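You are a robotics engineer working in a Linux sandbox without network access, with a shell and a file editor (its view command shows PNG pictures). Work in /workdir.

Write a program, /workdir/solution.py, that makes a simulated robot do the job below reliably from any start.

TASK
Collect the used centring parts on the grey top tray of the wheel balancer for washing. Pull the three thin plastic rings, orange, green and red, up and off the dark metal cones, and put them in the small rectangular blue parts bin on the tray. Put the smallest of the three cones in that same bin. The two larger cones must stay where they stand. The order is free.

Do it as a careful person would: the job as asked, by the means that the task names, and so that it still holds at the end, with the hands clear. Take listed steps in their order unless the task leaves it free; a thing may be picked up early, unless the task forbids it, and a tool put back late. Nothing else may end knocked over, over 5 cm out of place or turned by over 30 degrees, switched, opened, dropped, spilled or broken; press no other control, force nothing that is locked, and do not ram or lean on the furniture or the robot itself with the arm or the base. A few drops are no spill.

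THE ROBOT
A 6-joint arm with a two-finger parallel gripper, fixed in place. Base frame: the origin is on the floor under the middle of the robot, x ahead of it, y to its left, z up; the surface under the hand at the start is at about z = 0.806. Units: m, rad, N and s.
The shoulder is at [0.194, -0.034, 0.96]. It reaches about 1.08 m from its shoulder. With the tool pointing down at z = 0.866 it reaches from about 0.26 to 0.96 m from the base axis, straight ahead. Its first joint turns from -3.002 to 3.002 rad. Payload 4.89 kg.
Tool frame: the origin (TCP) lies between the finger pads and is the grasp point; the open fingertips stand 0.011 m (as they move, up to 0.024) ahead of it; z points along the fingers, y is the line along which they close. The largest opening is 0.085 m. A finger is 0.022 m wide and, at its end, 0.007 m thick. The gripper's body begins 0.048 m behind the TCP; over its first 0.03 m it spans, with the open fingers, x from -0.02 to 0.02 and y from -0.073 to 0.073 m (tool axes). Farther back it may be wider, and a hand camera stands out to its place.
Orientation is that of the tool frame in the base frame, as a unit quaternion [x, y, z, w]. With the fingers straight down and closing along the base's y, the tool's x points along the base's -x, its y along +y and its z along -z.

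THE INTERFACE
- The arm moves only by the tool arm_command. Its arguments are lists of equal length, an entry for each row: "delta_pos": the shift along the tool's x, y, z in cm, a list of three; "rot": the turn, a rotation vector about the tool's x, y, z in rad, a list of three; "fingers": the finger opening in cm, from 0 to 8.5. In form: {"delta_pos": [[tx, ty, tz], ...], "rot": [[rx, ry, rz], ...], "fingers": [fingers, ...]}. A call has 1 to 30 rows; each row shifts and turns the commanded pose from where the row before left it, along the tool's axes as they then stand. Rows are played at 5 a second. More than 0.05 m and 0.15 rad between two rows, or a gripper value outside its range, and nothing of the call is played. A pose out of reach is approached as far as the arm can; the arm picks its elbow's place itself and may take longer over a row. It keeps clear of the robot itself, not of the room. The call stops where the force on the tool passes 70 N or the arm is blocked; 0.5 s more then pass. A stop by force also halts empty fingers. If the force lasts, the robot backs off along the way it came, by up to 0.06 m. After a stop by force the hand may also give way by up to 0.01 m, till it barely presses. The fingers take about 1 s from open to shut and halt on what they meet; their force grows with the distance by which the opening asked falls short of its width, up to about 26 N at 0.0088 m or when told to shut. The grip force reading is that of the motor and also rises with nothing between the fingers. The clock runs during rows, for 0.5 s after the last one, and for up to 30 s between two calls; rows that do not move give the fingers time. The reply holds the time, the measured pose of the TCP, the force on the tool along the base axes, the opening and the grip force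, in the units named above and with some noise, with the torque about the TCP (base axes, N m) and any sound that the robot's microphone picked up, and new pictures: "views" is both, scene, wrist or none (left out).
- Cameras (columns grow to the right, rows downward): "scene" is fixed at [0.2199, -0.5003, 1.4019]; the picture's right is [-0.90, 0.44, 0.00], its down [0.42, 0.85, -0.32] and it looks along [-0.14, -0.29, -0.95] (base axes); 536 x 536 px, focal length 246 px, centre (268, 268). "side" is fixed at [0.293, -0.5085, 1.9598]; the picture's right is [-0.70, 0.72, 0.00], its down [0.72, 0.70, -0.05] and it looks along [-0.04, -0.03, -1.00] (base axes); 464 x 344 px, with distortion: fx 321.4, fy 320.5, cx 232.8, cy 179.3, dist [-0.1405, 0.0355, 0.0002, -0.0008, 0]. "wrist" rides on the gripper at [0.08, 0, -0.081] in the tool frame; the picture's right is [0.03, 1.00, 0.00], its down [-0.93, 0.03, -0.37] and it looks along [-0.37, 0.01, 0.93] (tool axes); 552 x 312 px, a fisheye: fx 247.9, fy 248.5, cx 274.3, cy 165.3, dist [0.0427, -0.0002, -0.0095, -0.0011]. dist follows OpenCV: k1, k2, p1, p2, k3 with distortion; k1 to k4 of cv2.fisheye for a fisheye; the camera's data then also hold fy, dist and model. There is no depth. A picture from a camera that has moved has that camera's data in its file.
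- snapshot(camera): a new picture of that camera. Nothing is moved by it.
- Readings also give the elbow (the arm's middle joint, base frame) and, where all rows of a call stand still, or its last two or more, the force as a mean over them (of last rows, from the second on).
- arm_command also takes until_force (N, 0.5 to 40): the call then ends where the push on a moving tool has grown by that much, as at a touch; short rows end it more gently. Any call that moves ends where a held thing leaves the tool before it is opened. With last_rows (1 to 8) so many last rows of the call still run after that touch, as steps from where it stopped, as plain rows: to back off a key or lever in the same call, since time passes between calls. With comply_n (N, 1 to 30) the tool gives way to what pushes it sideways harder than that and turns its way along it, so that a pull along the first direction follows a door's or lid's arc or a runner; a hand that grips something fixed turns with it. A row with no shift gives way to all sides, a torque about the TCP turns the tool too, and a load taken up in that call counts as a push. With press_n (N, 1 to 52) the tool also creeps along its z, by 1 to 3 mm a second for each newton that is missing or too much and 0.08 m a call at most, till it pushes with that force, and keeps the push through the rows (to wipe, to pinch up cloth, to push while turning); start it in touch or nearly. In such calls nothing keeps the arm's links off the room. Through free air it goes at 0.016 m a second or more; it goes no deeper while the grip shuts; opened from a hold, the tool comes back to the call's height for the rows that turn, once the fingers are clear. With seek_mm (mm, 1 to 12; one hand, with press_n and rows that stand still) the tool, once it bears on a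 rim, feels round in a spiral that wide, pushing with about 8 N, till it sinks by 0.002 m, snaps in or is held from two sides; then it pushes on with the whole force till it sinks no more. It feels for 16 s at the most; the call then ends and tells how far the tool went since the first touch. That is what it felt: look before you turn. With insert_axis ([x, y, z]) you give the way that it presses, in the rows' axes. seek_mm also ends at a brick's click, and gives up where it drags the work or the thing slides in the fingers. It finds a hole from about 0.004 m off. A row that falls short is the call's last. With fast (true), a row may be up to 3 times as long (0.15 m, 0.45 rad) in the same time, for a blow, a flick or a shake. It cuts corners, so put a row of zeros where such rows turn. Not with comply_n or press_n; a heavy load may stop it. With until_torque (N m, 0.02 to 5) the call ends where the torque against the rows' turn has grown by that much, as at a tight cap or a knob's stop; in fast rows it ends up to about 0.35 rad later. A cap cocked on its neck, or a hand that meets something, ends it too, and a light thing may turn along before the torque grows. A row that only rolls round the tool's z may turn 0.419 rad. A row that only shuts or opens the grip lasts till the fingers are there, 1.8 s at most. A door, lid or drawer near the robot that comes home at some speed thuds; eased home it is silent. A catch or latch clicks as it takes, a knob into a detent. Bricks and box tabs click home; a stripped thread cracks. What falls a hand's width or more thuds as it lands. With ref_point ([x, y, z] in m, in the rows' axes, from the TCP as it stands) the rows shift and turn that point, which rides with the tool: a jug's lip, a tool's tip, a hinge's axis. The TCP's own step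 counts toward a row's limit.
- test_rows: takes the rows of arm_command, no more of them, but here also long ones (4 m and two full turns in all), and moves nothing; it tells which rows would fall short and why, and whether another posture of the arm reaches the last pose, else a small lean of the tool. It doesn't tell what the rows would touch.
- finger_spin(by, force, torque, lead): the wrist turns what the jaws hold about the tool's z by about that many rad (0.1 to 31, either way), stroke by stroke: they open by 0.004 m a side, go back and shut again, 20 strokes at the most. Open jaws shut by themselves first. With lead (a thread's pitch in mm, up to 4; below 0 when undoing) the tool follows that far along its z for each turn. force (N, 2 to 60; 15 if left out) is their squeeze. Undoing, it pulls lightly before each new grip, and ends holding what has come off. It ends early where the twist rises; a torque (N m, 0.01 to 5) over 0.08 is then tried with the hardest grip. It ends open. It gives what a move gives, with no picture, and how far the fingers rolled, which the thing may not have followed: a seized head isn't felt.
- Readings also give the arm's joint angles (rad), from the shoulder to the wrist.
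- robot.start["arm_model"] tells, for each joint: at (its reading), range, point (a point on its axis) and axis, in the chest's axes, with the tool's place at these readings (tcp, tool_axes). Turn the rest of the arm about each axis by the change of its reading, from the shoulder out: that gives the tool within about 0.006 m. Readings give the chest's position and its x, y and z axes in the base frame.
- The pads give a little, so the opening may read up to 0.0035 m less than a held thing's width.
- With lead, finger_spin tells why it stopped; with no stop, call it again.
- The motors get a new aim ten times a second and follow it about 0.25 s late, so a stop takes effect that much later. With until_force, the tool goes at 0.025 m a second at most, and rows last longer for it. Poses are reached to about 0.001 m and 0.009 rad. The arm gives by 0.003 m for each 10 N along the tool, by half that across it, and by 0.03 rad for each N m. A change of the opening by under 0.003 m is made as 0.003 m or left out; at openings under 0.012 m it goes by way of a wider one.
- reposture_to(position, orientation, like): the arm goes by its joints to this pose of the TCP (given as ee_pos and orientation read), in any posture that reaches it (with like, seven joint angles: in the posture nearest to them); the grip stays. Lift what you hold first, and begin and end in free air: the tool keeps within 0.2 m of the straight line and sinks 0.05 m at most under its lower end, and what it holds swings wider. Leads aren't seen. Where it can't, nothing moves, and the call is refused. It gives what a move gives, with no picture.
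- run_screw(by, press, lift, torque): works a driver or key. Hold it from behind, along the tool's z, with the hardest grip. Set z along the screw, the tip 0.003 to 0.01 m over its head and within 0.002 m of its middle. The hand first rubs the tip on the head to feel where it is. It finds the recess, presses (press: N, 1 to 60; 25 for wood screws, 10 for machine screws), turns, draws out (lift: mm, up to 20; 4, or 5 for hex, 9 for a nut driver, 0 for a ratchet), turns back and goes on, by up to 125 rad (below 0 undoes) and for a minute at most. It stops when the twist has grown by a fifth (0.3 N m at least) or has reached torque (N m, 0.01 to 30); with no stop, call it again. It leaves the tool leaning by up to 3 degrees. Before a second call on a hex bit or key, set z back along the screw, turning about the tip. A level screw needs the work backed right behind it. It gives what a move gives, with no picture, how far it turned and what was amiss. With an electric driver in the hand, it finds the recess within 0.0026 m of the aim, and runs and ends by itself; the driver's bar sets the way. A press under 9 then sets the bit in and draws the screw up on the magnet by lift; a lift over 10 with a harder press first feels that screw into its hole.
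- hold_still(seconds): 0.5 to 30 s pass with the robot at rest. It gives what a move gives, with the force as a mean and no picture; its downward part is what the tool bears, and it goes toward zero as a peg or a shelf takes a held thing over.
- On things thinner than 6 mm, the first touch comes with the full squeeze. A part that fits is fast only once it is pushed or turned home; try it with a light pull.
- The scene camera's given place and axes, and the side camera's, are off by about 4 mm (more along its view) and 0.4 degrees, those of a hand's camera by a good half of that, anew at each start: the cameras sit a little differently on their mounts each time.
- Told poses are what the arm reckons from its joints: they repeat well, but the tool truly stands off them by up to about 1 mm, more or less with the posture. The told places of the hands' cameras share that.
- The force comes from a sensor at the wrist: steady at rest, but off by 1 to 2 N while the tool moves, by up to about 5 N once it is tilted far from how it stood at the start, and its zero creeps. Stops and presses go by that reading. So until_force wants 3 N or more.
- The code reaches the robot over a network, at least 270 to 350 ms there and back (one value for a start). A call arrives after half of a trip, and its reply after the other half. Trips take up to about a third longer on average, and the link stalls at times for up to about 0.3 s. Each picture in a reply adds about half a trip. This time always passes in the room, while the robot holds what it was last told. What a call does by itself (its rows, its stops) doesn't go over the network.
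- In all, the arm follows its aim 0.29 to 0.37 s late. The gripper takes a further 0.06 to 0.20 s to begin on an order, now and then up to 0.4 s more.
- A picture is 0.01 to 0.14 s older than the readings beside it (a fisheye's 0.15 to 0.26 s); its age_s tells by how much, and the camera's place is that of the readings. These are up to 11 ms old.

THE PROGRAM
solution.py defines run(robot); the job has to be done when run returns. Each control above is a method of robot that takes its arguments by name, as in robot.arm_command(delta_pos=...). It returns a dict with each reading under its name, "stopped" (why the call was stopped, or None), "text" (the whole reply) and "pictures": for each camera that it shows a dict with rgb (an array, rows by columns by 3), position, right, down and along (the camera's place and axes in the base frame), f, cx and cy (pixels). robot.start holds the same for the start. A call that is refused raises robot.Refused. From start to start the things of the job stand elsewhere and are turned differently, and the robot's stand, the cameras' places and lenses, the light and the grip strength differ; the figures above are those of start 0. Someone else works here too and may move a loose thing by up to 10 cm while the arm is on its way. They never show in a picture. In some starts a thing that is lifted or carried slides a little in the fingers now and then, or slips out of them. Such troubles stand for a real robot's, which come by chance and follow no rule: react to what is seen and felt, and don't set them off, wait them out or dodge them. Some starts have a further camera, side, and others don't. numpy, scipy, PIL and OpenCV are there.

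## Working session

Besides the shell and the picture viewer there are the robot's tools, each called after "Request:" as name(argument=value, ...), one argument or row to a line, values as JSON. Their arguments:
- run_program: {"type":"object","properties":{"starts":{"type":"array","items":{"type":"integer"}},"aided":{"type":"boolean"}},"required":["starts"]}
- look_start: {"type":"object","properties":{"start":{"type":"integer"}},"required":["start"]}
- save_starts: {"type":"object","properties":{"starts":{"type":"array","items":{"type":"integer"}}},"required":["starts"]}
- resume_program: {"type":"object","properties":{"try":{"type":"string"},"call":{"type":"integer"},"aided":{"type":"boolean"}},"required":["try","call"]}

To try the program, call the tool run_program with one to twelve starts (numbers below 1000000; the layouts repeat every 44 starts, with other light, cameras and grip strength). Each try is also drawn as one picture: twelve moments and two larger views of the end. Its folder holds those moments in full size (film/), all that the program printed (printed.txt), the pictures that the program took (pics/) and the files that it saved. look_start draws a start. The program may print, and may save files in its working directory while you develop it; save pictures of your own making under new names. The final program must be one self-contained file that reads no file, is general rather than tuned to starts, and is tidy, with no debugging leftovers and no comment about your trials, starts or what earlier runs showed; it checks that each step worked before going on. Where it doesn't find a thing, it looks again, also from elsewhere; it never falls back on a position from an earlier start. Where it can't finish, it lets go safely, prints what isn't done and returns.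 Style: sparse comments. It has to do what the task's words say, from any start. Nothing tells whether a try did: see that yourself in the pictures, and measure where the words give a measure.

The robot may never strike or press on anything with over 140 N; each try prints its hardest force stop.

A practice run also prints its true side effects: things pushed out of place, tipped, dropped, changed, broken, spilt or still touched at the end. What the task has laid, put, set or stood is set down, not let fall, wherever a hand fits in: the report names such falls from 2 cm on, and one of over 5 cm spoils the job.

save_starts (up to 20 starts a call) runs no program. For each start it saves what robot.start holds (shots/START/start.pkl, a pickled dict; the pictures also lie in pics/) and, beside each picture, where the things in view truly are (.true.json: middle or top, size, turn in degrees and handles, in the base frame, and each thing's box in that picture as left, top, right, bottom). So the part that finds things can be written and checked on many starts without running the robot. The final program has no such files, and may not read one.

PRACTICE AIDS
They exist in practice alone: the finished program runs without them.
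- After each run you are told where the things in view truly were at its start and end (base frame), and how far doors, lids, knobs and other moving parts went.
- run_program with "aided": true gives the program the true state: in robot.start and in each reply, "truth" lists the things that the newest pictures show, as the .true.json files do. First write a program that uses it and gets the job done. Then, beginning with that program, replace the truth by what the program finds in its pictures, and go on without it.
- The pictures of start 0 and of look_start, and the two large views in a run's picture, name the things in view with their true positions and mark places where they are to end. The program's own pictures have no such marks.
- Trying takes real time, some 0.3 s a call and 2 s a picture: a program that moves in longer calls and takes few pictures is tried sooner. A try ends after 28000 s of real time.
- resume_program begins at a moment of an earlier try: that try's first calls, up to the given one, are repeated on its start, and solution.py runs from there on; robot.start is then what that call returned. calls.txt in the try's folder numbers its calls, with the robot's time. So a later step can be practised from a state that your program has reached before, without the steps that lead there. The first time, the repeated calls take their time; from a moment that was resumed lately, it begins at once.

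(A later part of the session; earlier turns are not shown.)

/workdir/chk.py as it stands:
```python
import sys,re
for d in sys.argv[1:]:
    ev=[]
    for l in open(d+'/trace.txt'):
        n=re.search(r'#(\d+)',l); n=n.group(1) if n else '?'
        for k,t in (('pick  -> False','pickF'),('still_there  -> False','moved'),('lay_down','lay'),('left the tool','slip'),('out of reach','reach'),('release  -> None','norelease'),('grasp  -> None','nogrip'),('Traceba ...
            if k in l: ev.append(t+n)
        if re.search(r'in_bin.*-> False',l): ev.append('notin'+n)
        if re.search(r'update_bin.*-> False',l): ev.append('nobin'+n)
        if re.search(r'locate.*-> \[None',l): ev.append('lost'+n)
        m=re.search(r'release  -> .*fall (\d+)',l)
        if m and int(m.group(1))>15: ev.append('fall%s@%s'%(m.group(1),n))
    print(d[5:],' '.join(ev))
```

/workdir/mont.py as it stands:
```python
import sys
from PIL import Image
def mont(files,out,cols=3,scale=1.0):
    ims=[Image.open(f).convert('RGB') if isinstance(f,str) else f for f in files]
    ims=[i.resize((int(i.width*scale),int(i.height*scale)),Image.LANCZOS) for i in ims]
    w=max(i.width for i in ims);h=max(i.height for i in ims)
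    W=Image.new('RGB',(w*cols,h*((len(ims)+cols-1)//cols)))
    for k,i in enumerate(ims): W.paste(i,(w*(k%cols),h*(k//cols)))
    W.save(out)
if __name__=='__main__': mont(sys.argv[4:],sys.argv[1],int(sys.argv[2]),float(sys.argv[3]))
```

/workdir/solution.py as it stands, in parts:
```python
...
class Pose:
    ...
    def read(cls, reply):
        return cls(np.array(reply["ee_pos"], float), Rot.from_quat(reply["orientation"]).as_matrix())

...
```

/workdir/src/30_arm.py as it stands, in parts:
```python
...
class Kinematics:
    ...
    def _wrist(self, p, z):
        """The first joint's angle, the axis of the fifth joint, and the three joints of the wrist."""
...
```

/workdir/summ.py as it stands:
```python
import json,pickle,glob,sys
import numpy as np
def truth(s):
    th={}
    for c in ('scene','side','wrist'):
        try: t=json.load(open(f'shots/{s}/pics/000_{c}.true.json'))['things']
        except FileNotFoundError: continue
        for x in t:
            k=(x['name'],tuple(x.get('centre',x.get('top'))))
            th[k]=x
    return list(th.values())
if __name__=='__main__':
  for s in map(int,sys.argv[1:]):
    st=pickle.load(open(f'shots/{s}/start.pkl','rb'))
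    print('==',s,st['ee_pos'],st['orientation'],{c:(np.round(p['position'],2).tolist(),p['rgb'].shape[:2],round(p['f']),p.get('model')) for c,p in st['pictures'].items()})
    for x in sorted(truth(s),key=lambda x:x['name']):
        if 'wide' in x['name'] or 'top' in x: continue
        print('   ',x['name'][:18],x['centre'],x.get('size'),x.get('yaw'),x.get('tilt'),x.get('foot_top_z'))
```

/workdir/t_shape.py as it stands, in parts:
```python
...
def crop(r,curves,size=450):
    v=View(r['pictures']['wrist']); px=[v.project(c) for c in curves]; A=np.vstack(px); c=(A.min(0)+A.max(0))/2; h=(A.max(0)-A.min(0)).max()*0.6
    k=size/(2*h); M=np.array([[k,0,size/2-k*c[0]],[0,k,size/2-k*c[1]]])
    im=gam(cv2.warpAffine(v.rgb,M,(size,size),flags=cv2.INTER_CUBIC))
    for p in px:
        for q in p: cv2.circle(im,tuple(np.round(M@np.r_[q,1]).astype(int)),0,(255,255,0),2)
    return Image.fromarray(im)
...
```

View /workdir/pics/m.png

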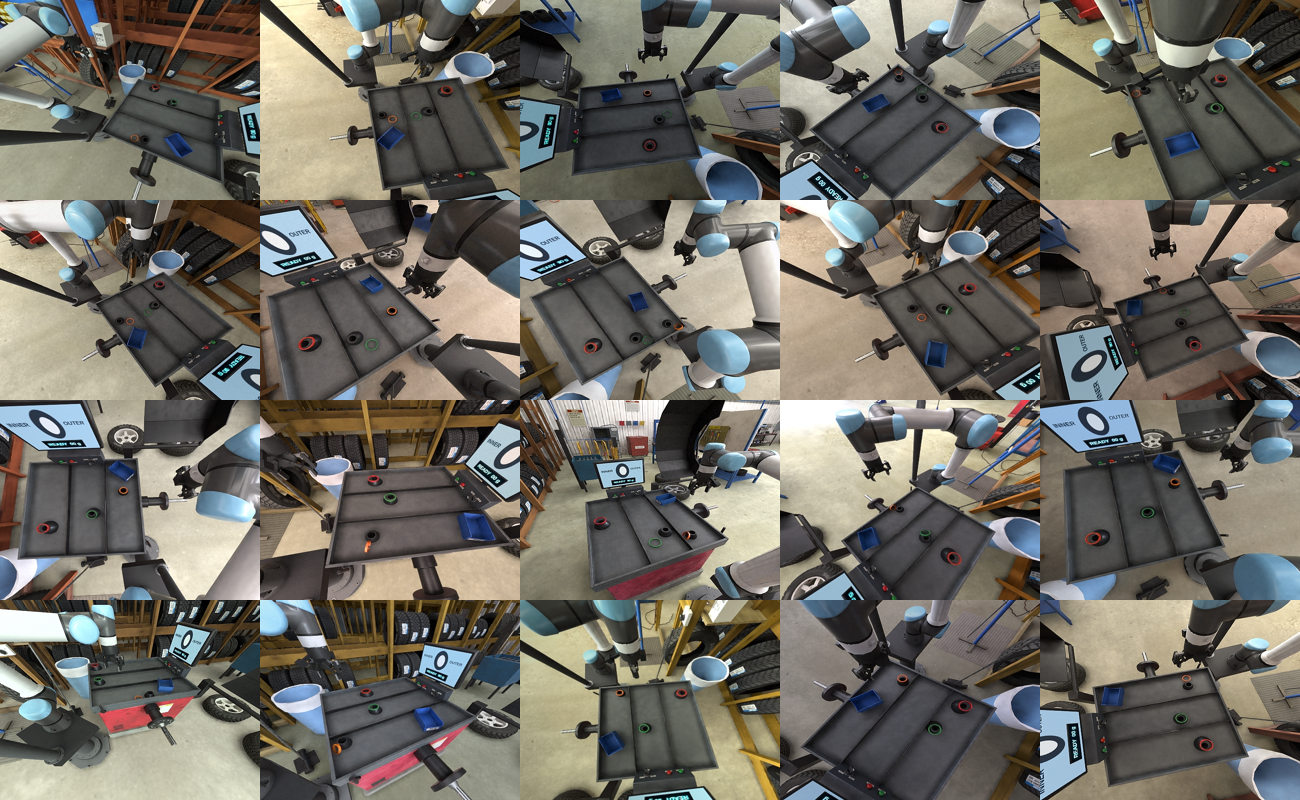

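Request:
run_program(
  starts=[175,777715,500013,5001],
  aided=true,
)

```text
start 175: the program ran to its end; ended at 233 s after 72 calls; force stops 0; side effects: none; picture: runs/036_start175/film.png
truly, at the start (base frame, m): hub ring middle [0.364, -0.737, 0.854], turned -84.0 degrees; blue weight bin top [0.138, -0.907, 0.809], turned 142.0 degrees; hub ring middle [0.648, -0.601, 0.854], turned 35.0 degrees; hub ring middle [0.122, -0.574, 0.854], turned 152.0 degrees; blue weight bin middle [0.138, -0.907, 0.842], turned 142.0 degrees; eighty millimetre centring cone middle [0.131, -0.569, 0.828], turned 74.0 degrees; one hundred millimetre centring cone middle [0.371, -0.738, 0.828], turned -170.0 degrees; one hundred twenty millimetre centring cone middle [0.653, -0.608, 0.828], turned -63.0 degrees; wide wheel balancer distance arm middle [0.036, -0.396, 0.809], slid to -0.0 (shut 0.0, open 0.18)
truly, at the end (base frame, m): hub ring middle [0.107, -0.936, 0.813], turned -71.0 degrees; blue weight bin top [0.138, -0.907, 0.809], turned 142.0 degrees; hub ring middle [0.126, -0.917, 0.82], turned 127.0 degrees; hub ring middle [0.177, -0.878, 0.813], turned 93.0 degrees; blue weight bin middle [0.138, -0.907, 0.842], turned 142.0 degrees; eighty millimetre centring cone middle [0.131, -0.919, 0.846], turned 60.0 degrees; one hundred millimetre centring cone middle [0.371, -0.738, 0.828], turned -170.0 degrees; one hundred twenty millimetre centring cone middle [0.653, -0.608, 0.828], turned -63.0 degrees
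truly, parts that move: wide wheel balancer distance arm slides from 0 (shut) to 180 (open) mm: -0 at the start, -0 to -0 on the way, -0 at the end; wide wheel balancer shaft turns from 0 (shut) to 360 (open) degrees: -0 at the start, -0 to -0 on the way, -0 at the end; wide wheel balancer clamp switch turns from 0 (shut) to 90 (open) degrees: -0 at the start, -0 to -0 on the way, -0 at the end; wide wheel balancer stop button slides from 0 (shut) to 4 (open) mm: -0 at the start, -0 to -0 on the way, -0 at the end; wide wheel balancer start button slides from 0 (shut) to 4 (open) mm: -0 at the start, -0 to -0 on the way, -0 at the end
The three rings and the small cone are in the bin.

start 777715: the program ran to its end; ended at 234 s after 75 calls; force stops 0; side effects: none; picture: runs/036_start777715/film.png
truly, at the start (base frame, m): hub ring middle [0.551, 0.112, 0.86], turned -158.0 degrees; blue weight bin top [0.773, -0.401, 0.814], turned 113.0 degrees; hub ring middle [0.774, 0.352, 0.86], turned -23.0 degrees; hub ring middle [0.524, -0.3, 0.815], turned -53.0 degrees; blue weight bin middle [0.773, -0.401, 0.848], turned 113.0 degrees; eighty millimetre centring cone middle [0.595, -0.352, 0.833], turned 39.0 degrees; one hundred millimetre centring cone middle [0.555, 0.107, 0.833], turned 92.0 degrees; one hundred twenty millimetre centring cone middle [0.776, 0.345, 0.833], turned -111.0 degrees; wide wheel balancer distance arm middle [0.28, -0.157, 0.813], slid to -0.0 (shut 0.0, open 0.18)
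truly, at the end (base frame, m): hub ring middle [0.721, -0.404, 0.818], turned 163.0 degrees; blue weight bin top [0.775, -0.402, 0.814], turned 114.0 degrees; hub ring middle [0.733, -0.408, 0.826], turned 153.0 degrees; hub ring middle [0.833, -0.402, 0.818], turned -3.0 degrees; blue weight bin middle [0.775, -0.402, 0.848], turned 114.0 degrees; eighty millimetre centring cone middle [0.772, -0.418, 0.844], turned 54.0 degrees; one hundred millimetre centring cone middle [0.555, 0.107, 0.833], turned 92.0 degrees; one hundred twenty millimetre centring cone middle [0.776, 0.345, 0.833], turned -111.0 degrees; wide wheel balancer clamp switch middle [1.03, -0.405, 0.871], turned to -0.0 degrees (shut 0.0, open 90.0); wide wheel balancer shaft middle [0.437, -0.515, 0.711], turned to -0.0 degrees (shut 0.0, open 360.0); wide wheel balancer stop button middle [1.125, -0.316, 0.891], slid to -0.0 (shut 0.0, open 0.004)
truly, parts that move: wide wheel balancer distance arm slides from 0 (shut) to 180 (open) mm: -0 at the start, -0 to -0 on the way, -0 at the end; wide wheel balancer shaft turns from 0 (shut) to 360 (open) degrees: -0 at the start, -0 to -0 on the way, -0 at the end; wide wheel balancer clamp switch turns from 0 (shut) to 90 (open) degrees: -0 at the start, -0 to -0 on the way, -0 at the end; wide wheel balancer stop button slides from 0 (shut) to 4 (open) mm: -0 at the start, -0 to -0 on the way, -0 at the end; wide wheel balancer start button slides from 0 (shut) to 4 (open) mm: -0 at the start, -0 to -0 on the way, -0 at the end
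The three rings and the small cone are in the bin.

start 500013: the program ran to its end; ended at 280 s after 83 calls; force stops 0; side effects: none; picture: runs/036_start500013/film.png
truly, at the start (base frame, m): hub ring middle [0.492, -0.573, 0.842], turned 89.0 degrees; blue weight bin top [0.262, -0.912, 0.819], turned 76.0 degrees; hub ring middle [0.749, -0.566, 0.865], turned 54.0 degrees; hub ring middle [0.127, -0.611, 0.841], turned -76.0 degrees; blue weight bin middle [0.262, -0.912, 0.852], turned 76.0 degrees; eighty millimetre centring cone middle [0.173, -0.572, 0.837], turned -125.0 degrees; one hundred millimetre centring cone middle [0.524, -0.601, 0.837], turned 19.0 degrees; one hundred twenty millimetre centring cone middle [0.733, -0.574, 0.837], turned -39.0 degrees; wide wheel balancer distance arm middle [0.046, -0.325, 0.818], slid to -0.0 (shut 0.0, open 0.18)
truly, at the end (base frame, m): hub ring middle [0.224, -0.913, 0.823], turned -136.0 degrees; blue weight bin top [0.262, -0.912, 0.819], turned 76.0 degrees; hub ring middle [0.243, -0.911, 0.834], turned -36.0 degrees; hub ring middle [0.298, -0.932, 0.823], turned 139.0 degrees; blue weight bin middle [0.262, -0.912, 0.852], turned 76.0 degrees; eighty millimetre centring cone middle [0.24, -0.904, 0.861], turned 29.0 degrees; one hundred millimetre centring cone middle [0.524, -0.601, 0.837], turned 19.0 degrees; one hundred twenty millimetre centring cone middle [0.733, -0.574, 0.837], turned -39.0 degrees; wide wheel balancer clamp switch middle [0.463, -0.996, 0.875], turned to -0.0 degrees (shut 0.0, open 90.0); wide wheel balancer stop button middle [0.593, -0.988, 0.895], slid to -0.0 (shut 0.0, open 0.004); wide wheel balancer start button middle [0.663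, -0.98, 0.895], slid to -0.0 (shut 0.0, open 0.004)
truly, parts that move: wide wheel balancer distance arm slides from 0 (shut) to 180 (open) mm: -0 at the start, -0 to -0 on the way, -0 at the end; wide wheel balancer shaft turns from 0 (shut) to 360 (open) degrees: -0 at the start, -0 to -0 on the way, -0 at the end; wide wheel balancer start button slides from 0 (shut) to 4 (open) mm: -0 at the start, -0 to -0 on the way, -0 at the end; wide wheel balancer stop button slides from 0 (shut) to 4 (open) mm: -0 at the start, -0 to -0 on the way, -0 at the end; wide wheel balancer clamp switch turns from 0 (shut) to 90 (open) degrees: -0 at the start, -0 to -0 on the way, -0 at the end
The three rings and the small cone are in the bin.

start 5001: the program ran to its end; ended at 252 s after 81 calls; force stops 0; side effects: none; picture: runs/036_start5001/film.png
truly, at the start (base frame, m): hub ring middle [0.411, -0.642, 0.807], turned -21.0 degrees; blue weight bin top [0.192, -0.79, 0.805], turned 129.0 degrees; hub ring middle [0.685, -0.425, 0.851], turned -151.0 degrees; hub ring middle [0.225, -0.639, 0.807], turned 175.0 degrees; blue weight bin middle [0.192, -0.79, 0.839], turned 129.0 degrees; eighty millimetre centring cone middle [0.156, -0.591, 0.824], turned -157.0 degrees; one hundred millimetre centring cone middle [0.502, -0.608, 0.824], turned 113.0 degrees; one hundred twenty millimetre centring cone middle [0.696, -0.43, 0.824], turned 136.0 degrees
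truly, at the end (base frame, m): hub ring middle [0.164, -0.804, 0.81], turned 3.0 degrees; blue weight bin top [0.192, -0.79, 0.805], turned 129.0 degrees; hub ring middle [0.171, -0.805, 0.821], turned -176.0 degrees; hub ring middle [0.231, -0.771, 0.81], turned 111.0 degrees; blue weight bin middle [0.192, -0.79, 0.839], turned 129.0 degrees; eighty millimetre centring cone middle [0.171, -0.806, 0.848], turned -163.0 degrees; one hundred millimetre centring cone middle [0.502, -0.608, 0.824], turned 113.0 degrees; one hundred twenty millimetre centring cone middle [0.696, -0.43, 0.824], turned 136.0 degrees; wide wheel balancer clamp switch middle [0.409, -1.09, 0.862], turned to -0.0 degrees (shut 0.0, open 90.0); wide wheel balancer shaft middle [-0.089, -0.749, 0.702], turned to -0.0 degrees (shut 0.0, open 360.0)
truly, parts that move: wide wheel balancer distance arm slides from 0 (shut) to 180 (open) mm: -0 at the start, -0 to -0 on the way, -0 at the end; wide wheel balancer shaft turns from 0 (shut) to 360 (open) degrees: -0 at the start, -0 to -0 on the way, -0 at the end; wide wheel balancer clamp switch turns from 0 (shut) to 90 (open) degrees: -0 at the start, -0 to -0 on the way, -0 at the end; wide wheel balancer stop button slides from 0 (shut) to 4 (open) mm: -0 at the start, -0 to -0 on the way, -0 at the end; wide wheel balancer start button slides from 0 (shut) to 4 (open) mm: -0 at the start, -0 to -0 on the way, -0 at the end
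The three rings and the small cone are in the bin.
```

```bash
cd /workdir && python3 chk.py runs/036_*; cat src/*.py > solution.py && python3 -m py_compile solution.py; python3 -m pyflakes solution.py 2>&1 | head -3; python3 - <<'E'
import ast,re
s=open('solution.py').read(); t=ast.parse(s)
names=[n.name for n in ast.walk(t) if isinstance(n,(ast.FunctionDef,ast.ClassDef))]+[x.id for n in ast.walk(t) if isinstance(n,ast.Assign) for g in n.targets for x in ast.walk(g) if isinstance(x,ast.Name) and x.id.isupper()]
print('unused:',[n for n in set(names) if len(re.findall(r'\b'+n+r'\b',s))<2])
print(len(s.split('\n')),'lines; max',max(map(len,s.split('\n'))))
E
grep -n "truth\|open(\|pickle\|print(" solution.py; md5sum solution.py; ls runs/036_start5001; python3 -c "print([(s,s%44) for s in range(1012,1024)])"
```

```text
036_start175 
036_start500013 pickF65
036_start5001 pickF34
036_start777715 
python3.13: No module named pyflakes
unused: ['__getitem__']
1771 lines; max 120
1767:        print(f"Stopped: {reason}")
1770:    print("Not in the bin: " + ", ".join(missing) if missing else "The three rings and the small cone are in the bin.")
b02c8bad22749eb98bfbbd2ed60b5ce1  solution.py
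calls.txt
film
film.png
log.pkl
pics
printed.txt
solution.py
trace.txt
[(1012, 0), (1013, 1), (1014, 2), (1015, 3), (1016, 4), (1017, 5), (1018, 6), (1019, 7), (1020, 8), (1021, 9), (1022, 10), (1023, 11)]
```

Request:
run_program(
  starts=[1012,1013,1014,1015,1016,1017,1018,1019,1020,1021,1022],
)

```text
start 1012: the program ran to its end; ended at 244 s after 76 calls; force stops 0; side effects: none; picture: runs/037_start1012/film.png
truly, at the start (base frame, m): hub ring middle [0.407, -0.564, 0.853], turned 13.0 degrees; blue weight bin top [0.209, -0.936, 0.809], turned 0.0 degrees; hub ring middle [0.63, -0.67, 0.853], turned -130.0 degrees; hub ring middle [0.199, -0.485, 0.811], turned 67.0 degrees; blue weight bin middle [0.209, -0.936, 0.841], turned 0.0 degrees; eighty millimetre centring cone middle [0.12, -0.478, 0.827], turned 4.0 degrees; one hundred millimetre centring cone middle [0.412, -0.561, 0.827], turned -94.0 degrees; one hundred twenty millimetre centring cone middle [0.619, -0.663, 0.827], turned 140.0 degrees; wide wheel balancer distance arm middle [0.018, -0.373, 0.809], slid to -0.0 (shut 0.0, open 0.18)
truly, at the end (base frame, m): hub ring middle [0.215, -0.909, 0.814], turned -156.0 degrees; blue weight bin top [0.212, -0.93, 0.809], turned 0.0 degrees; hub ring middle [0.22, -0.912, 0.823], turned -70.0 degrees; hub ring middle [0.198, -0.971, 0.814], turned 69.0 degrees; blue weight bin middle [0.212, -0.93, 0.841], turned 0.0 degrees; eighty millimetre centring cone middle [0.21, -0.912, 0.849], turned -151.0 degrees; one hundred millimetre centring cone middle [0.412, -0.561, 0.827], turned -94.0 degrees; one hundred twenty millimetre centring cone middle [0.619, -0.663, 0.827], turned 140.0 degrees; wide wheel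 balancer clamp switch middle [0.423, -1.051, 0.866], turned to -0.0 degrees (shut 0.0, open 90.0); wide wheel balancer stop button middle [0.553, -1.045, 0.886], slid to -0.0 (shut 0.0, open 0.004); wide wheel balancer shaft middle [-0.098, -0.746, 0.706], turned to -0.0 degrees (shut 0.0, open 360.0)
truly, parts that move: wide wheel balancer distance arm slides from 0 (shut) to 180 (open) mm: -0 at the start, -0 to -0 on the way, -0 at the end; wide wheel balancer shaft turns from 0 (shut) to 360 (open) degrees: -0 at the start, -0 to -0 on the way, -0 at the end; wide wheel balancer clamp switch turns from 0 (shut) to 90 (open) degrees: -0 at the start, -0 to -0 on the way, -0 at the end; wide wheel balancer stop button slides from 0 (shut) to 4 (open) mm: -0 at the start, -0 to -0 on the way, -0 at the end; wide wheel balancer start button slides from 0 (shut) to 4 (open) mm: -0 at the start, -0 to -0 on the way, -0 at the end
The three rings and the small cone are in the bin.

start 1013: the program ran to its end; ended at 240 s after 73 calls; force stops 0; side effects: none; picture: runs/037_start1013/film.png
truly, at the start (base frame, m): hub ring middle [0.471, -0.506, 0.847], turned 167.0 degrees; blue weight bin top [0.802, -0.534, 0.823], turned -49.0 degrees; hub ring middle [0.417, -0.105, 0.868], turned 161.0 degrees; hub ring middle [0.478, -0.758, 0.843], turned 5.0 degrees; blue weight bin middle [0.802, -0.534, 0.856], turned -49.0 degrees; eighty millimetre centring cone middle [0.491, -0.8, 0.841], turned -59.0 degrees; one hundred millimetre centring cone middle [0.454, -0.548, 0.841], turned 85.0 degrees; one hundred twenty millimetre centring cone middle [0.428, -0.104, 0.841], turned 54.0 degrees; wide wheel balancer start button middle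 [0.732, -0.048, 0.899], slid to -0.0 (shut 0.0, open 0.004); wide wheel balancer stop button middle [0.782, -0.096, 0.899], slid to -0.0 (shut 0.0, open 0.004)
truly, at the end (base frame, m): hub ring middle [0.84, -0.517, 0.827], turned 18.0 degrees; blue weight bin top [0.797, -0.537, 0.823], turned -49.0 degrees; hub ring middle [0.752, -0.555, 0.827], turned 150.0 degrees; blue weight bin middle [0.797, -0.537, 0.856], turned -49.0 degrees; eighty millimetre centring cone middle [0.805, -0.52, 0.861], turned 31.0 degrees; one hundred millimetre centring cone middle [0.454, -0.548, 0.841], turned 85.0 degrees; one hundred twenty millimetre centring cone middle [0.428, -0.104, 0.841], turned 54.0 degrees; wide wheel balancer clamp switch middle [0.871, -0.192, 0.879], turned to -0.0 degrees (shut 0.0, open 90.0); wide wheel balancer stop button middle [0.782, -0.096, 0.899], slid to -0.0 (shut 0.0, open 0.004)
truly, parts that move: wide wheel balancer start button slides from 0 (shut) to 4 (open) mm: -0 at the start, -0 to -0 on the way, -0 at the end; wide wheel balancer stop button slides from 0 (shut) to 4 (open) mm: -0 at the start, -0 to -0 on the way, -0 at the end; wide wheel balancer clamp switch turns from 0 (shut) to 90 (open) degrees: -0 at the start, -0 to -0 on the way, -0 at the end; wide wheel balancer distance arm slides from 0 (shut) to 180 (open) mm: -0 at the start, -0 to -0 on the way, -0 at the end; wide wheel balancer shaft turns from 0 (shut) to 360 (open) degrees: -0 at the start, -0 to -0 on the way, -0 at the end
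The three rings and the small cone are in the bin.

start 1014: the program ran to its end; ended at 257 s after 81 calls; force stops 0; side effects: none; picture: runs/037_start1014/film.png
truly, at the start (base frame, m): hub ring middle [0.385, -0.794, 0.845], turned 72.0 degrees; blue weight bin top [0.189, -0.923, 0.815], turned -8.0 degrees; hub ring middle [0.719, -0.505, 0.845], turned -32.0 degrees; hub ring middle [0.231, -0.525, 0.818], turned 56.0 degrees; blue weight bin middle [0.189, -0.923, 0.848], turned -8.0 degrees; eighty millimetre centring cone middle [0.271, -0.604, 0.833], turned -105.0 degrees; one hundred millimetre centring cone middle [0.394, -0.761, 0.833], turned -25.0 degrees; one hundred twenty millimetre centring cone middle [0.754, -0.526, 0.833], turned -98.0 degrees
truly, at the end (base frame, m): blue weight bin top [0.186, -0.923, 0.815], turned -8.0 degrees; hub ring middle [0.184, -0.902, 0.836], turned 139.0 degrees; hub ring middle [0.171, -0.958, 0.82], turned 47.0 degrees; blue weight bin middle [0.186, -0.923, 0.848], turned -8.0 degrees; eighty millimetre centring cone middle [0.188, -0.904, 0.863], turned 80.0 degrees; one hundred millimetre centring cone middle [0.395, -0.76, 0.833], turned -24.0 degrees; one hundred twenty millimetre centring cone middle [0.754, -0.526, 0.833], turned -98.0 degrees; wide wheel balancer shaft middle [-0.088, -0.73, 0.712], turned to -0.0 degrees (shut 0.0, open 360.0); wide wheel balancer clamp switch middle [0.418, -1.06, 0.872], turned to -0.0 degrees (shut 0.0, open 90.0)
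truly, parts that move: wide wheel balancer shaft turns from 0 (shut) to 360 (open) degrees: -0 at the start, -0 to -0 on the way, -0 at the end; wide wheel balancer distance arm slides from 0 (shut) to 180 (open) mm: -0 at the start, -0 to -0 on the way, -0 at the end; wide wheel balancer clamp switch turns from 0 (shut) to 90 (open) degrees: -0 at the start, -0 to -0 on the way, -0 at the end; wide wheel balancer stop button slides from 0 (shut) to 4 (open) mm: -0 at the start, -0 to -0 on the way, -0 at the end; wide wheel balancer start button slides from 0 (shut) to 4 (open) mm: -0 at the start, -0 to -0 on the way, -0 at the end
The three rings and the small cone are in the bin.

start 1015: the program ran to its end; ended at 248 s after 75 calls; force stops 0; side effects: none; picture: runs/037_start1015/film.png
truly, at the start (base frame, m): hub ring middle [0.499, -0.524, 0.81], turned -43.0 degrees; blue weight bin top [0.112, -0.926, 0.808], turned 94.0 degrees; hub ring middle [0.697, -0.555, 0.853], turned 81.0 degrees; hub ring middle [0.191, -0.577, 0.81], turned 45.0 degrees; blue weight bin middle [0.112, -0.926, 0.841], turned 94.0 degrees; eighty millimetre centring cone middle [0.212, -0.501, 0.827], turned -165.0 degrees; one hundred millimetre centring cone middle [0.423, -0.57, 0.827], turned -136.0 degrees; one hundred twenty millimetre centring cone middle [0.704, -0.55, 0.827], turned -20.0 degrees
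truly, at the end (base frame, m): hub ring middle [0.073, -0.94, 0.813], turned -161.0 degrees; blue weight bin top [0.112, -0.926, 0.808], turned 94.0 degrees; hub ring middle [0.088, -0.917, 0.821], turned -162.0 degrees; hub ring middle [0.151, -0.941, 0.813], turned -157.0 degrees; blue weight bin middle [0.112, -0.926, 0.841], turned 94.0 degrees; eighty millimetre centring cone middle [0.098, -0.92, 0.848], turned 168.0 degrees; one hundred millimetre centring cone middle [0.423, -0.57, 0.827], turned -136.0 degrees; one hundred twenty millimetre centring cone middle [0.704, -0.55, 0.827], turned -20.0 degrees; wide wheel balancer clamp switch middle [0.301, -1.06, 0.865], turned to -0.0 degrees (shut 0.0, open 90.0); wide wheel balancer start button middle [0.499, -1.089, 0.885], slid to -0.0 (shut 0.0, open 0.004)
truly, parts that move: wide wheel balancer distance arm slides from 0 (shut) to 180 (open) mm: -0 at the start, -0 to -0 on the way, -0 at the end; wide wheel balancer clamp switch turns from 0 (shut) to 90 (open) degrees: -0 at the start, -0 to -0 on the way, -0 at the end; wide wheel balancer shaft turns from 0 (shut) to 360 (open) degrees: -0 at the start, -0 to -0 on the way, -0 at the end; wide wheel balancer stop button slides from 0 (shut) to 4 (open) mm: -0 at the start, -0 to -0 on the way, -0 at the end; wide wheel balancer start button slides from 0 (shut) to 4 (open) mm: -0 at the start, -0 to -0 on the way, -0 at the end
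The three rings and the small cone are in the bin.

start 1016: the program ran to its end; ended at 242 s after 75 calls; force stops 0; side effects: none; picture: runs/037_start1016/film.png
truly, at the start (base frame, m): hub ring middle [0.396, -0.621, 0.818], turned 28.0 degrees; blue weight bin top [0.227, -0.809, 0.816], turned -169.0 degrees; hub ring middle [0.687, -0.519, 0.86], turned 120.0 degrees; hub ring middle [0.155, -0.443, 0.839], turned 58.0 degrees; blue weight bin middle [0.227, -0.809, 0.848], turned -169.0 degrees; eighty millimetre centring cone middle [0.17, -0.38, 0.834], turned 13.0 degrees; one hundred millimetre centring cone middle [0.455, -0.53, 0.834], turned -162.0 degrees; one hundred twenty millimetre centring cone middle [0.7, -0.525, 0.834], turned 17.0 degrees
truly, at the end (base frame, m): hub ring middle [0.226, -0.842, 0.82], turned -152.0 degrees; blue weight bin top [0.228, -0.809, 0.815], turned -170.0 degrees; hub ring middle [0.234, -0.827, 0.831], turned 66.0 degrees; hub ring middle [0.236, -0.765, 0.82], turned 101.0 degrees; blue weight bin middle [0.228, -0.809, 0.848], turned -170.0 degrees; eighty millimetre centring cone middle [0.232, -0.83, 0.857], turned 82.0 degrees; one hundred millimetre centring cone middle [0.455, -0.53, 0.834], turned -162.0 degrees; one hundred twenty millimetre centring cone middle [0.7, -0.525, 0.834], turned 17.0 degrees; wide wheel balancer clamp switch middle [0.399, -1.04, 0.872], turned to -0.0 degrees (shut 0.0, open 90.0); wide wheel balancer stop button middle [0.529, -1.051, 0.892], slid to -0.0 (shut 0.0, open 0.004); wide wheel balancer shaft middle [-0.078, -0.669, 0.712], turned to -0.0 degrees (shut 0.0, open 360.0)
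truly, parts that move: wide wheel balancer distance arm slides from 0 (shut) to 180 (open) mm: -0 at the start, -0 to -0 on the way, -0 at the end; wide wheel balancer shaft turns from 0 (shut) to 360 (open) degrees: -0 at the start, -0 to -0 on the way, -0 at the end; wide wheel balancer clamp switch turns from 0 (shut) to 90 (open) degrees: -0 at the start, -0 to -0 on the way, -0 at the end; wide wheel balancer stop button slides from 0 (shut) to 4 (open) mm: -0 at the start, -0 to -0 on the way, -0 at the end; wide wheel balancer start button slides from 0 (shut) to 4 (open) mm: -0 at the start, -0 to -0 on the way, -0 at the end
The three rings and the small cone are in the bin.

start 1017: the program ran to its end; ended at 246 s after 75 calls; force stops 0; side effects: none; picture: runs/037_start1017/film.png
truly, at the start (base frame, m): hub ring middle [0.291, -0.808, 0.856], turned 112.0 degrees; blue weight bin top [0.019, -0.926, 0.811], turned -177.0 degrees; hub ring middle [0.615, -0.532, 0.856], turned -88.0 degrees; hub ring middle [0.002, -0.636, 0.812], turned -154.0 degrees; blue weight bin middle [0.019, -0.926, 0.844], turned -177.0 degrees; eighty millimetre centring cone middle [0.046, -0.684, 0.829], turned 115.0 degrees; one hundred millimetre centring cone middle [0.3, -0.818, 0.829], turned 5.0 degrees; one hundred twenty millimetre centring cone middle [0.612, -0.539, 0.829], turned 169.0 degrees; wide wheel balancer distance arm middle [-0.029, -0.366, 0.81], slid to -0.0 (shut 0.0, open 0.18)
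truly, at the end (base frame, m): hub ring middle [0.009, -0.964, 0.815], turned 72.0 degrees; blue weight bin top [0.019, -0.926, 0.811], turned -177.0 degrees; hub ring middle [0.019, -0.955, 0.825], turned -56.0 degrees; hub ring middle [0.033, -0.883, 0.815], turned 25.0 degrees; blue weight bin middle [0.019, -0.926, 0.844], turned -177.0 degrees; eighty millimetre centring cone middle [0.019, -0.934, 0.848], turned 134.0 degrees; one hundred millimetre centring cone middle [0.3, -0.818, 0.829], turned 5.0 degrees; one hundred twenty millimetre centring cone middle [0.612, -0.539, 0.829], turned 169.0 degrees; wide wheel balancer clamp switch middle [0.243, -1.107, 0.867], turned to -0.0 degrees (shut 0.0, open 90.0); wide wheel balancer shaft middle [-0.212, -0.711, 0.707], turned to -0.0 degrees (shut 0.0, open 360.0); wide wheel balancer stop button middle [0.372, -1.125, 0.887], slid to -0.0 (shut 0.0, open 0.004)
truly, parts that move: wide wheel balancer distance arm slides from 0 (shut) to 180 (open) mm: -0 at the start, -0 to -0 on the way, -0 at the end; wide wheel balancer shaft turns from 0 (shut) to 360 (open) degrees: -0 at the start, -0 to -0 on the way, -0 at the end; wide wheel balancer clamp switch turns from 0 (shut) to 90 (open) degrees: -0 at the start, -0 to -0 on the way, -0 at the end; wide wheel balancer stop button slides from 0 (shut) to 4 (open) mm: -0 at the start, -0 to -0 on the way, -0 at the end; wide wheel balancer start button slides from 0 (shut) to 4 (open) mm: -0 at the start, -0 to -0 on the way, -0 at the end
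The three rings and the small cone are in the bin.

start 1018: the program ran to its end; ended at 426 s after 120 calls; force stops 0; side effects: none; picture: runs/037_start1018/film.png
truly, at the start (base frame, m): hub ring middle [0.722, 0.245, 0.806], turned 108.0 degrees; blue weight bin top [0.911, 0.16, 0.805], turned -4.0 degrees; hub ring middle [0.446, 0.115, 0.848], turned 81.0 degrees; hub ring middle [1.019, -0.276, 0.829], turned 147.0 degrees; blue weight bin middle [0.911, 0.16, 0.836], turned -4.0 degrees; eighty millimetre centring cone middle [0.939, -0.233, 0.822], turned -19.0 degrees; one hundred millimetre centring cone middle [0.661, 0.167, 0.822], turned 101.0 degrees; one hundred twenty millimetre centring cone middle [0.432, 0.113, 0.822], turned 7.0 degrees
truly, at the end (base frame, m): blue weight bin top [0.911, 0.16, 0.805], turned -4.0 degrees; hub ring middle [0.916, 0.182, 0.82], turned 29.0 degrees; hub ring middle [0.9, 0.124, 0.809], turned 14.0 degrees; blue weight bin middle [0.911, 0.16, 0.836], turned -4.0 degrees; eighty millimetre centring cone middle [0.913, 0.18, 0.835], turned -123.0 degrees; one hundred millimetre centring cone middle [0.661, 0.167, 0.822], turned 101.0 degrees; one hundred twenty millimetre centring cone middle [0.432, 0.113, 0.822], turned 7.0 degrees; wide wheel balancer clamp switch middle [0.737, 0.328, 0.861], turned to -0.0 degrees (shut 0.0, open 90.0); wide wheel balancer stop button middle [0.607, 0.327, 0.881], slid to -0.0 (shut 0.0, open 0.004); wide wheel balancer start button middle [0.537, 0.323, 0.881], slid to -0.0 (shut 0.0, open 0.004)
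truly, parts that move: wide wheel balancer stop button slides from 0 (shut) to 4 (open) mm: -0 at the start, -0 to -0 on the way, -0 at the end; wide wheel balancer start button slides from 0 (shut) to 4 (open) mm: -0 at the start, -0 to -0 on the way, -0 at the end; wide wheel balancer clamp switch turns from 0 (shut) to 90 (open) degrees: -0 at the start, -0 to -0 on the way, -0 at the end; wide wheel balancer distance arm slides from 0 (shut) to 180 (open) mm: -0 at the start, -0 to -0 on the way, -0 at the end; wide wheel balancer shaft turns from 0 (shut) to 360 (open) degrees: -0 at the start, -0 to -0 on the way, -0 at the end
The three rings and the small cone are in the bin.

start 1019: the program ran to its end; ended at 244 s after 80 calls; force stops 0; side effects: none; picture: runs/037_start1019/film.png
truly, at the start (base frame, m): hub ring middle [0.365, -0.507, 0.865], turned -61.0 degrees; blue weight bin top [0.136, -0.837, 0.82], turned 91.0 degrees; hub ring middle [0.674, -0.624, 0.865], turned -170.0 degrees; hub ring middle [0.15, -0.483, 0.821], turned -38.0 degrees; blue weight bin middle [0.136, -0.837, 0.853], turned 91.0 degrees; eighty millimetre centring cone middle [0.234, -0.536, 0.838], turned 84.0 degrees; one hundred millimetre centring cone middle [0.372, -0.501, 0.838], turned -138.0 degrees; one hundred twenty millimetre centring cone middle [0.674, -0.62, 0.838], turned 98.0 degrees
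truly, at the end (base frame, m): blue weight bin top [0.136, -0.837, 0.82], turned 91.0 degrees; hub ring middle [0.111, -0.833, 0.834], turned 85.0 degrees; hub ring middle [0.175, -0.852, 0.824], turned -143.0 degrees; blue weight bin middle [0.136, -0.837, 0.853], turned 91.0 degrees; eighty millimetre centring cone middle [0.109, -0.838, 0.862], turned 57.0 degrees; one hundred millimetre centring cone middle [0.372, -0.5, 0.838], turned -138.0 degrees; one hundred twenty millimetre centring cone middle [0.674, -0.62, 0.838], turned 98.0 degrees; wide wheel balancer clamp switch middle [0.306, -1.139, 0.876], turned to -0.0 degrees (shut 0.0, open 90.0); wide wheel balancer stop button middle [0.435, -1.158, 0.896], slid to -0.0 (shut 0.0, open 0.004); wide wheel balancer shaft middle [-0.148, -0.742, 0.716], turned to -0.0 degrees (shut 0.0, open 360.0)
truly, parts that move: wide wheel balancer distance arm slides from 0 (shut) to 180 (open) mm: -0 at the start, -0 to -0 on the way, -0 at the end; wide wheel balancer shaft turns from 0 (shut) to 360 (open) degrees: -0 at the start, -0 to -0 on the way, -0 at the end; wide wheel balancer clamp switch turns from 0 (shut) to 90 (open) degrees: -0 at the start, -0 to -0 on the way, -0 at the end; wide wheel balancer stop button slides from 0 (shut) to 4 (open) mm: -0 at the start, -0 to -0 on the way, -0 at the end
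The three rings and the small cone are in the bin.

start 1020: the program ran to its end; ended at 293 s after 90 calls; force stops 0; side effects: none; picture: runs/037_start1020/film.png
truly, at the start (base frame, m): hub ring middle [0.458, -0.491, 0.827], turned -155.0 degrees; blue weight bin top [0.244, -0.841, 0.805], turned 79.0 degrees; hub ring middle [0.689, -0.524, 0.85], turned 165.0 degrees; hub ring middle [0.283, -0.533, 0.85], turned -39.0 degrees; blue weight bin middle [0.244, -0.841, 0.838], turned 79.0 degrees; eighty millimetre centring cone middle [0.274, -0.525, 0.823], turned -119.0 degrees; one hundred millimetre centring cone middle [0.467, -0.45, 0.823], turned -171.0 degrees; one hundred twenty millimetre centring cone middle [0.696, -0.516, 0.823], turned 70.0 degrees
truly, at the end (base frame, m): hub ring middle [0.205, -0.851, 0.809], turned -120.0 degrees; hub ring middle [0.219, -0.836, 0.818], turned 119.0 degrees; hub ring middle [0.284, -0.866, 0.809], turned -11.0 degrees; blue weight bin middle [0.243, -0.842, 0.838], turned 79.0 degrees; eighty millimetre centring cone middle [0.23, -0.834, 0.844], turned -99.0 degrees; one hundred millimetre centring cone middle [0.467, -0.45, 0.823], turned -171.0 degrees; one hundred twenty millimetre centring cone middle [0.696, -0.516, 0.823], turned 70.0 degrees; wide wheel balancer clamp switch middle [0.445, -1.05, 0.861], turned to -0.0 degrees (shut 0.0, open 90.0); wide wheel balancer stop button middle [0.575, -1.047, 0.881], slid to -0.0 (shut 0.0, open 0.004); wide wheel balancer shaft middle [-0.07, -0.734, 0.701], turned to -0.0 degrees (shut 0.0, open 360.0)
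truly, parts that move: wide wheel balancer distance arm slides from 0 (shut) to 180 (open) mm: -0 at the start, -0 to -0 on the way, -0 at the end; wide wheel balancer clamp switch turns from 0 (shut) to 90 (open) degrees: -0 at the start, -0 to -0 on the way, -0 at the end; wide wheel balancer stop button slides from 0 (shut) to 4 (open) mm: -0 at the start, -0 to -0 on the way, -0 at the end; wide wheel balancer start button slides from 0 (shut) to 4 (open) mm: -0 at the start, -0 to -0 on the way, -0 at the end; wide wheel balancer shaft turns from 0 (shut) to 360 (open) degrees: -0 at the start, -0 to -0 on the way, -0 at the end
The three rings and the small cone are in the bin.

start 1021: the program ran to its end; ended at 248 s after 75 calls; force stops 0; side effects: none; picture: runs/037_start1021/film.png
truly, at the start (base frame, m): hub ring middle [0.511, -0.679, 0.839], turned -86.0 degrees; blue weight bin top [0.197, -0.942, 0.814], turned 83.0 degrees; hub ring middle [0.656, -0.761, 0.859], turned 32.0 degrees; hub ring middle [0.109, -0.582, 0.832], turned -117.0 degrees; blue weight bin middle [0.197, -0.942, 0.847], turned 83.0 degrees; eighty millimetre centring cone middle [0.137, -0.621, 0.832], turned 116.0 degrees; one hundred millimetre centring cone middle [0.47, -0.687, 0.832], turned 158.0 degrees; one hundred twenty millimetre centring cone middle [0.658, -0.757, 0.832], turned -76.0 degrees
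truly, at the end (base frame, m): blue weight bin top [0.197, -0.942, 0.814], turned 83.0 degrees; blue weight bin middle [0.197, -0.942, 0.847], turned 83.0 degrees; one hundred millimetre centring cone middle [0.47, -0.687, 0.832], turned 158.0 degrees; one hundred twenty millimetre centring cone middle [0.658, -0.757, 0.832], turned -76.0 degrees; wide wheel balancer stop button middle [0.531, -1.113, 0.891], slid to -0.0 (shut 0.0, open 0.004)
truly, parts that move: wide wheel balancer distance arm slides from 0 (shut) to 180 (open) mm: -0 at the start, -0 to -0 on the way, -0 at the end; wide wheel balancer start button slides from 0 (shut) to 4 (open) mm: -0 at the start, -0 to -0 on the way, -0 at the end; wide wheel balancer stop button slides from 0 (shut) to 4 (open) mm: -0 at the start, -0 to -0 on the way, -0 at the end; wide wheel balancer shaft turns from 0 (shut) to 360 (open) degrees: -0 at the start, -0 to -0 on the way, -0 at the end; wide wheel balancer clamp switch turns from 0 (shut) to 90 (open) degrees: -0 at the start, -0 to -0 on the way, -0 at the end
The three rings and the small cone are in the bin.

start 1022: the program ran to its end; ended at 232 s after 71 calls; force stops 0; side effects: none; picture: runs/037_start1022/film.png
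truly, at the start (base frame, m): hub ring middle [0.301, -0.686, 0.812], turned 44.0 degrees; blue weight bin top [0.145, -0.715, 0.81], turned 13.0 degrees; hub ring middle [0.676, -0.606, 0.856], turned 30.0 degrees; hub ring middle [0.064, -0.45, 0.812], turned -60.0 degrees; blue weight bin middle [0.145, -0.715, 0.843], turned 13.0 degrees; eighty millimetre centring cone middle [0.049, -0.535, 0.829], turned -39.0 degrees; one hundred millimetre centring cone middle [0.313, -0.601, 0.829], turned -147.0 degrees; one hundred twenty millimetre centring cone middle [0.677, -0.603, 0.829], turned -71.0 degrees; wide wheel balancer distance arm middle [-0.021, -0.366, 0.809], slid to -0.0 (shut 0.0, open 0.18)
truly, at the end (base frame, m): hub ring middle [0.152, -0.669, 0.814], turned 0.0 degrees; hub ring middle [0.141, -0.695, 0.82], turned -82.0 degrees; hub ring middle [0.142, -0.76, 0.815], turned 10.0 degrees; blue weight bin middle [0.145, -0.715, 0.843], turned 13.0 degrees; eighty millimetre centring cone middle [0.14, -0.697, 0.847], turned -50.0 degrees; one hundred millimetre centring cone middle [0.313, -0.601, 0.829], turned -147.0 degrees; one hundred twenty millimetre centring cone middle [0.677, -0.603, 0.829], turned -71.0 degrees; wide wheel balancer clamp switch middle [0.3, -1.087, 0.867], turned to -0.0 degrees (shut 0.0, open 90.0); wide wheel balancer distance arm middle [-0.021, -0.366, 0.809], slid to -0.0 (shut 0.0, open 0.18); wide wheel balancer shaft middle [-0.181, -0.723, 0.707], turned to -0.0 degrees (shut 0.0, open 360.0)
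truly, parts that move: wide wheel balancer distance arm slides from 0 (shut) to 180 (open) mm: -0 at the start, -0 to -0 on the way, -0 at the end; wide wheel balancer clamp switch turns from 0 (shut) to 90 (open) degrees: -0 at the start, -0 to -0 on the way, -0 at the end; wide wheel balancer stop button slides from 0 (shut) to 4 (open) mm: -0 at the start, -0 to -0 on the way, -0 at the end; wide wheel balancer start button slides from 0 (shut) to 4 (open) mm: -0 at the start, -0 to -0 on the way, -0 at the end; wide wheel balancer shaft turns from 0 (shut) to 360 (open) degrees: -0 at the start, -0 to -0 on the way, -0 at the end
The three rings and the small cone are in the bin.
```

```bash
cd /workdir && cat > binpics.py <<'E'
import sys,glob,numpy as np,cv2
from PIL import Image
from mont import mont
ims=[]
for d in sys.argv[1:]:
    got=[]
    for f in sorted(glob.glob(d+'/pics/*_wrist.png'))[::-1]:
        im=np.array(Image.open(f).convert('RGB')); h=cv2.cvtColor(im,cv2.COLOR_RGB2HSV)
        m=((h[...,0]>100)&(h[...,0]<125)&(h[...,1]>130)&(h[...,2]>40)).astype(np.uint8)
        n,lab,stt,c=cv2.connectedComponentsWithStats(cv2.dilate(m,np.ones((9,9))))
        if n<2: continue
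        k=1+stt[1:,4].argmax()
        if stt[k,4]<9000: continue
        x,y,w,hh=stt[k,:4]; cx,cy=x+w//2,y+hh//2
        if not (90<cy<200): continue
        t=Image.fromarray((255*(im/255.)**0.7).astype(np.uint8)).crop((cx-115,cy-115,cx+115,cy+115))
        t=np.array(t); cv2.putText(t,d.split('start')[1]+' #'+f.split('/')[-1][:3],(3,14),0,0.5,(255,255,0),1); got.append(Image.fromarray(t))
        break
    ims+=got
mont(ims,'pics/m.png',6,1)
E
python3 binpics.py runs/037_*
```

```text
(no output)
```

View /workdir/pics/m.png

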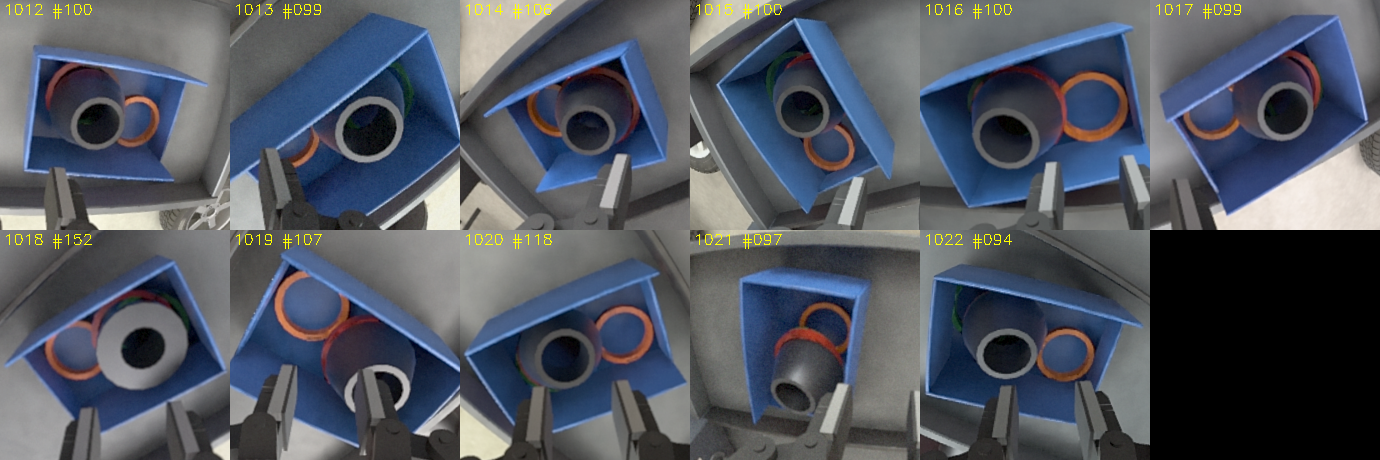

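```bash
cd /workdir && cat > binpics.py <<'E'
import sys,glob,numpy as np,cv2
from PIL import Image
from mont import mont
ims=[]; K=int(sys.argv[1])
for d in sys.argv[2:]:
    got=[]
    for f in sorted(glob.glob(d+'/pics/*_wrist.png'))[::-1]:
        im=np.array(Image.open(f).convert('RGB')); h=cv2.cvtColor(im,cv2.COLOR_RGB2HSV)
        m=((h[...,0]>100)&(h[...,0]<125)&(h[...,1]>110)&(h[...,2]>40)).astype(np.uint8)
        n,lab,stt,c=cv2.connectedComponentsWithStats(cv2.dilate(m,np.ones((9,9))))
        if n<2: continue
        k=1+stt[1:,4].argmax()
        if stt[k,4]<9000: continue
        x,y,w,hh=stt[k,:4]; cx,cy=x+w//2,y+hh//2
        import json
        z=json.load(open(f[:-3]+'json'))['position'][2]
        if not (1.045<z<1.078) or not 90<cy<200: continue
        t=Image.fromarray((255*(im/255.)**0.7).astype(np.uint8)).crop((cx-115,cy-115,cx+115,cy+115))
        t=np.array(t); cv2.putText(t,d.split('start')[1]+' #'+f.split('/')[-1][:3],(3,14),0,0.5,(255,255,0),1); got.append(Image.fromarray(t))
        if len(got)==K: break
    ims+=got[::-1]
mont(ims,'pics/m.png',6,1)
E
python3 binpics.py 3 runs/037_start10{13,14,18,19,21}; cp pics/m.png pics/m1.png; ls runs/037_start1021/film; python3 - <<'E'
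from load import *
F=sorted(glob.glob('runs/037_start1021/pics/*_wrist.png')); print([f[-13:-10] for f in F]); print(glob.glob('runs/037_start1021/pics/*side.png'))
mont([Image.open(f) for f in F[5:7]+F[-1:]+sorted(glob.glob('runs/037_start1021/pics/*side.png'))[-1:]],'pics/m.png',2,1)
E
```

```text
00_0s.png
01_21s.png
02_34s.png
03_54s.png
04_74s.png
05_89s.png
06_110s.png
07_128s.png
08_159s.png
09_195s.png
10_220s.png
11_248s.png
['000', '002', '004', '011', '013', '014', '018', '019', '020', '022', '031', '036', '037', '039', '040', '051', '057', '059', '062', '063', '072', '078', '079', '081', '082', '089', '097', '100', '101']
['runs/037_start1021/pics/099_side.png', 'runs/037_start1021/pics/000_side.png']
```

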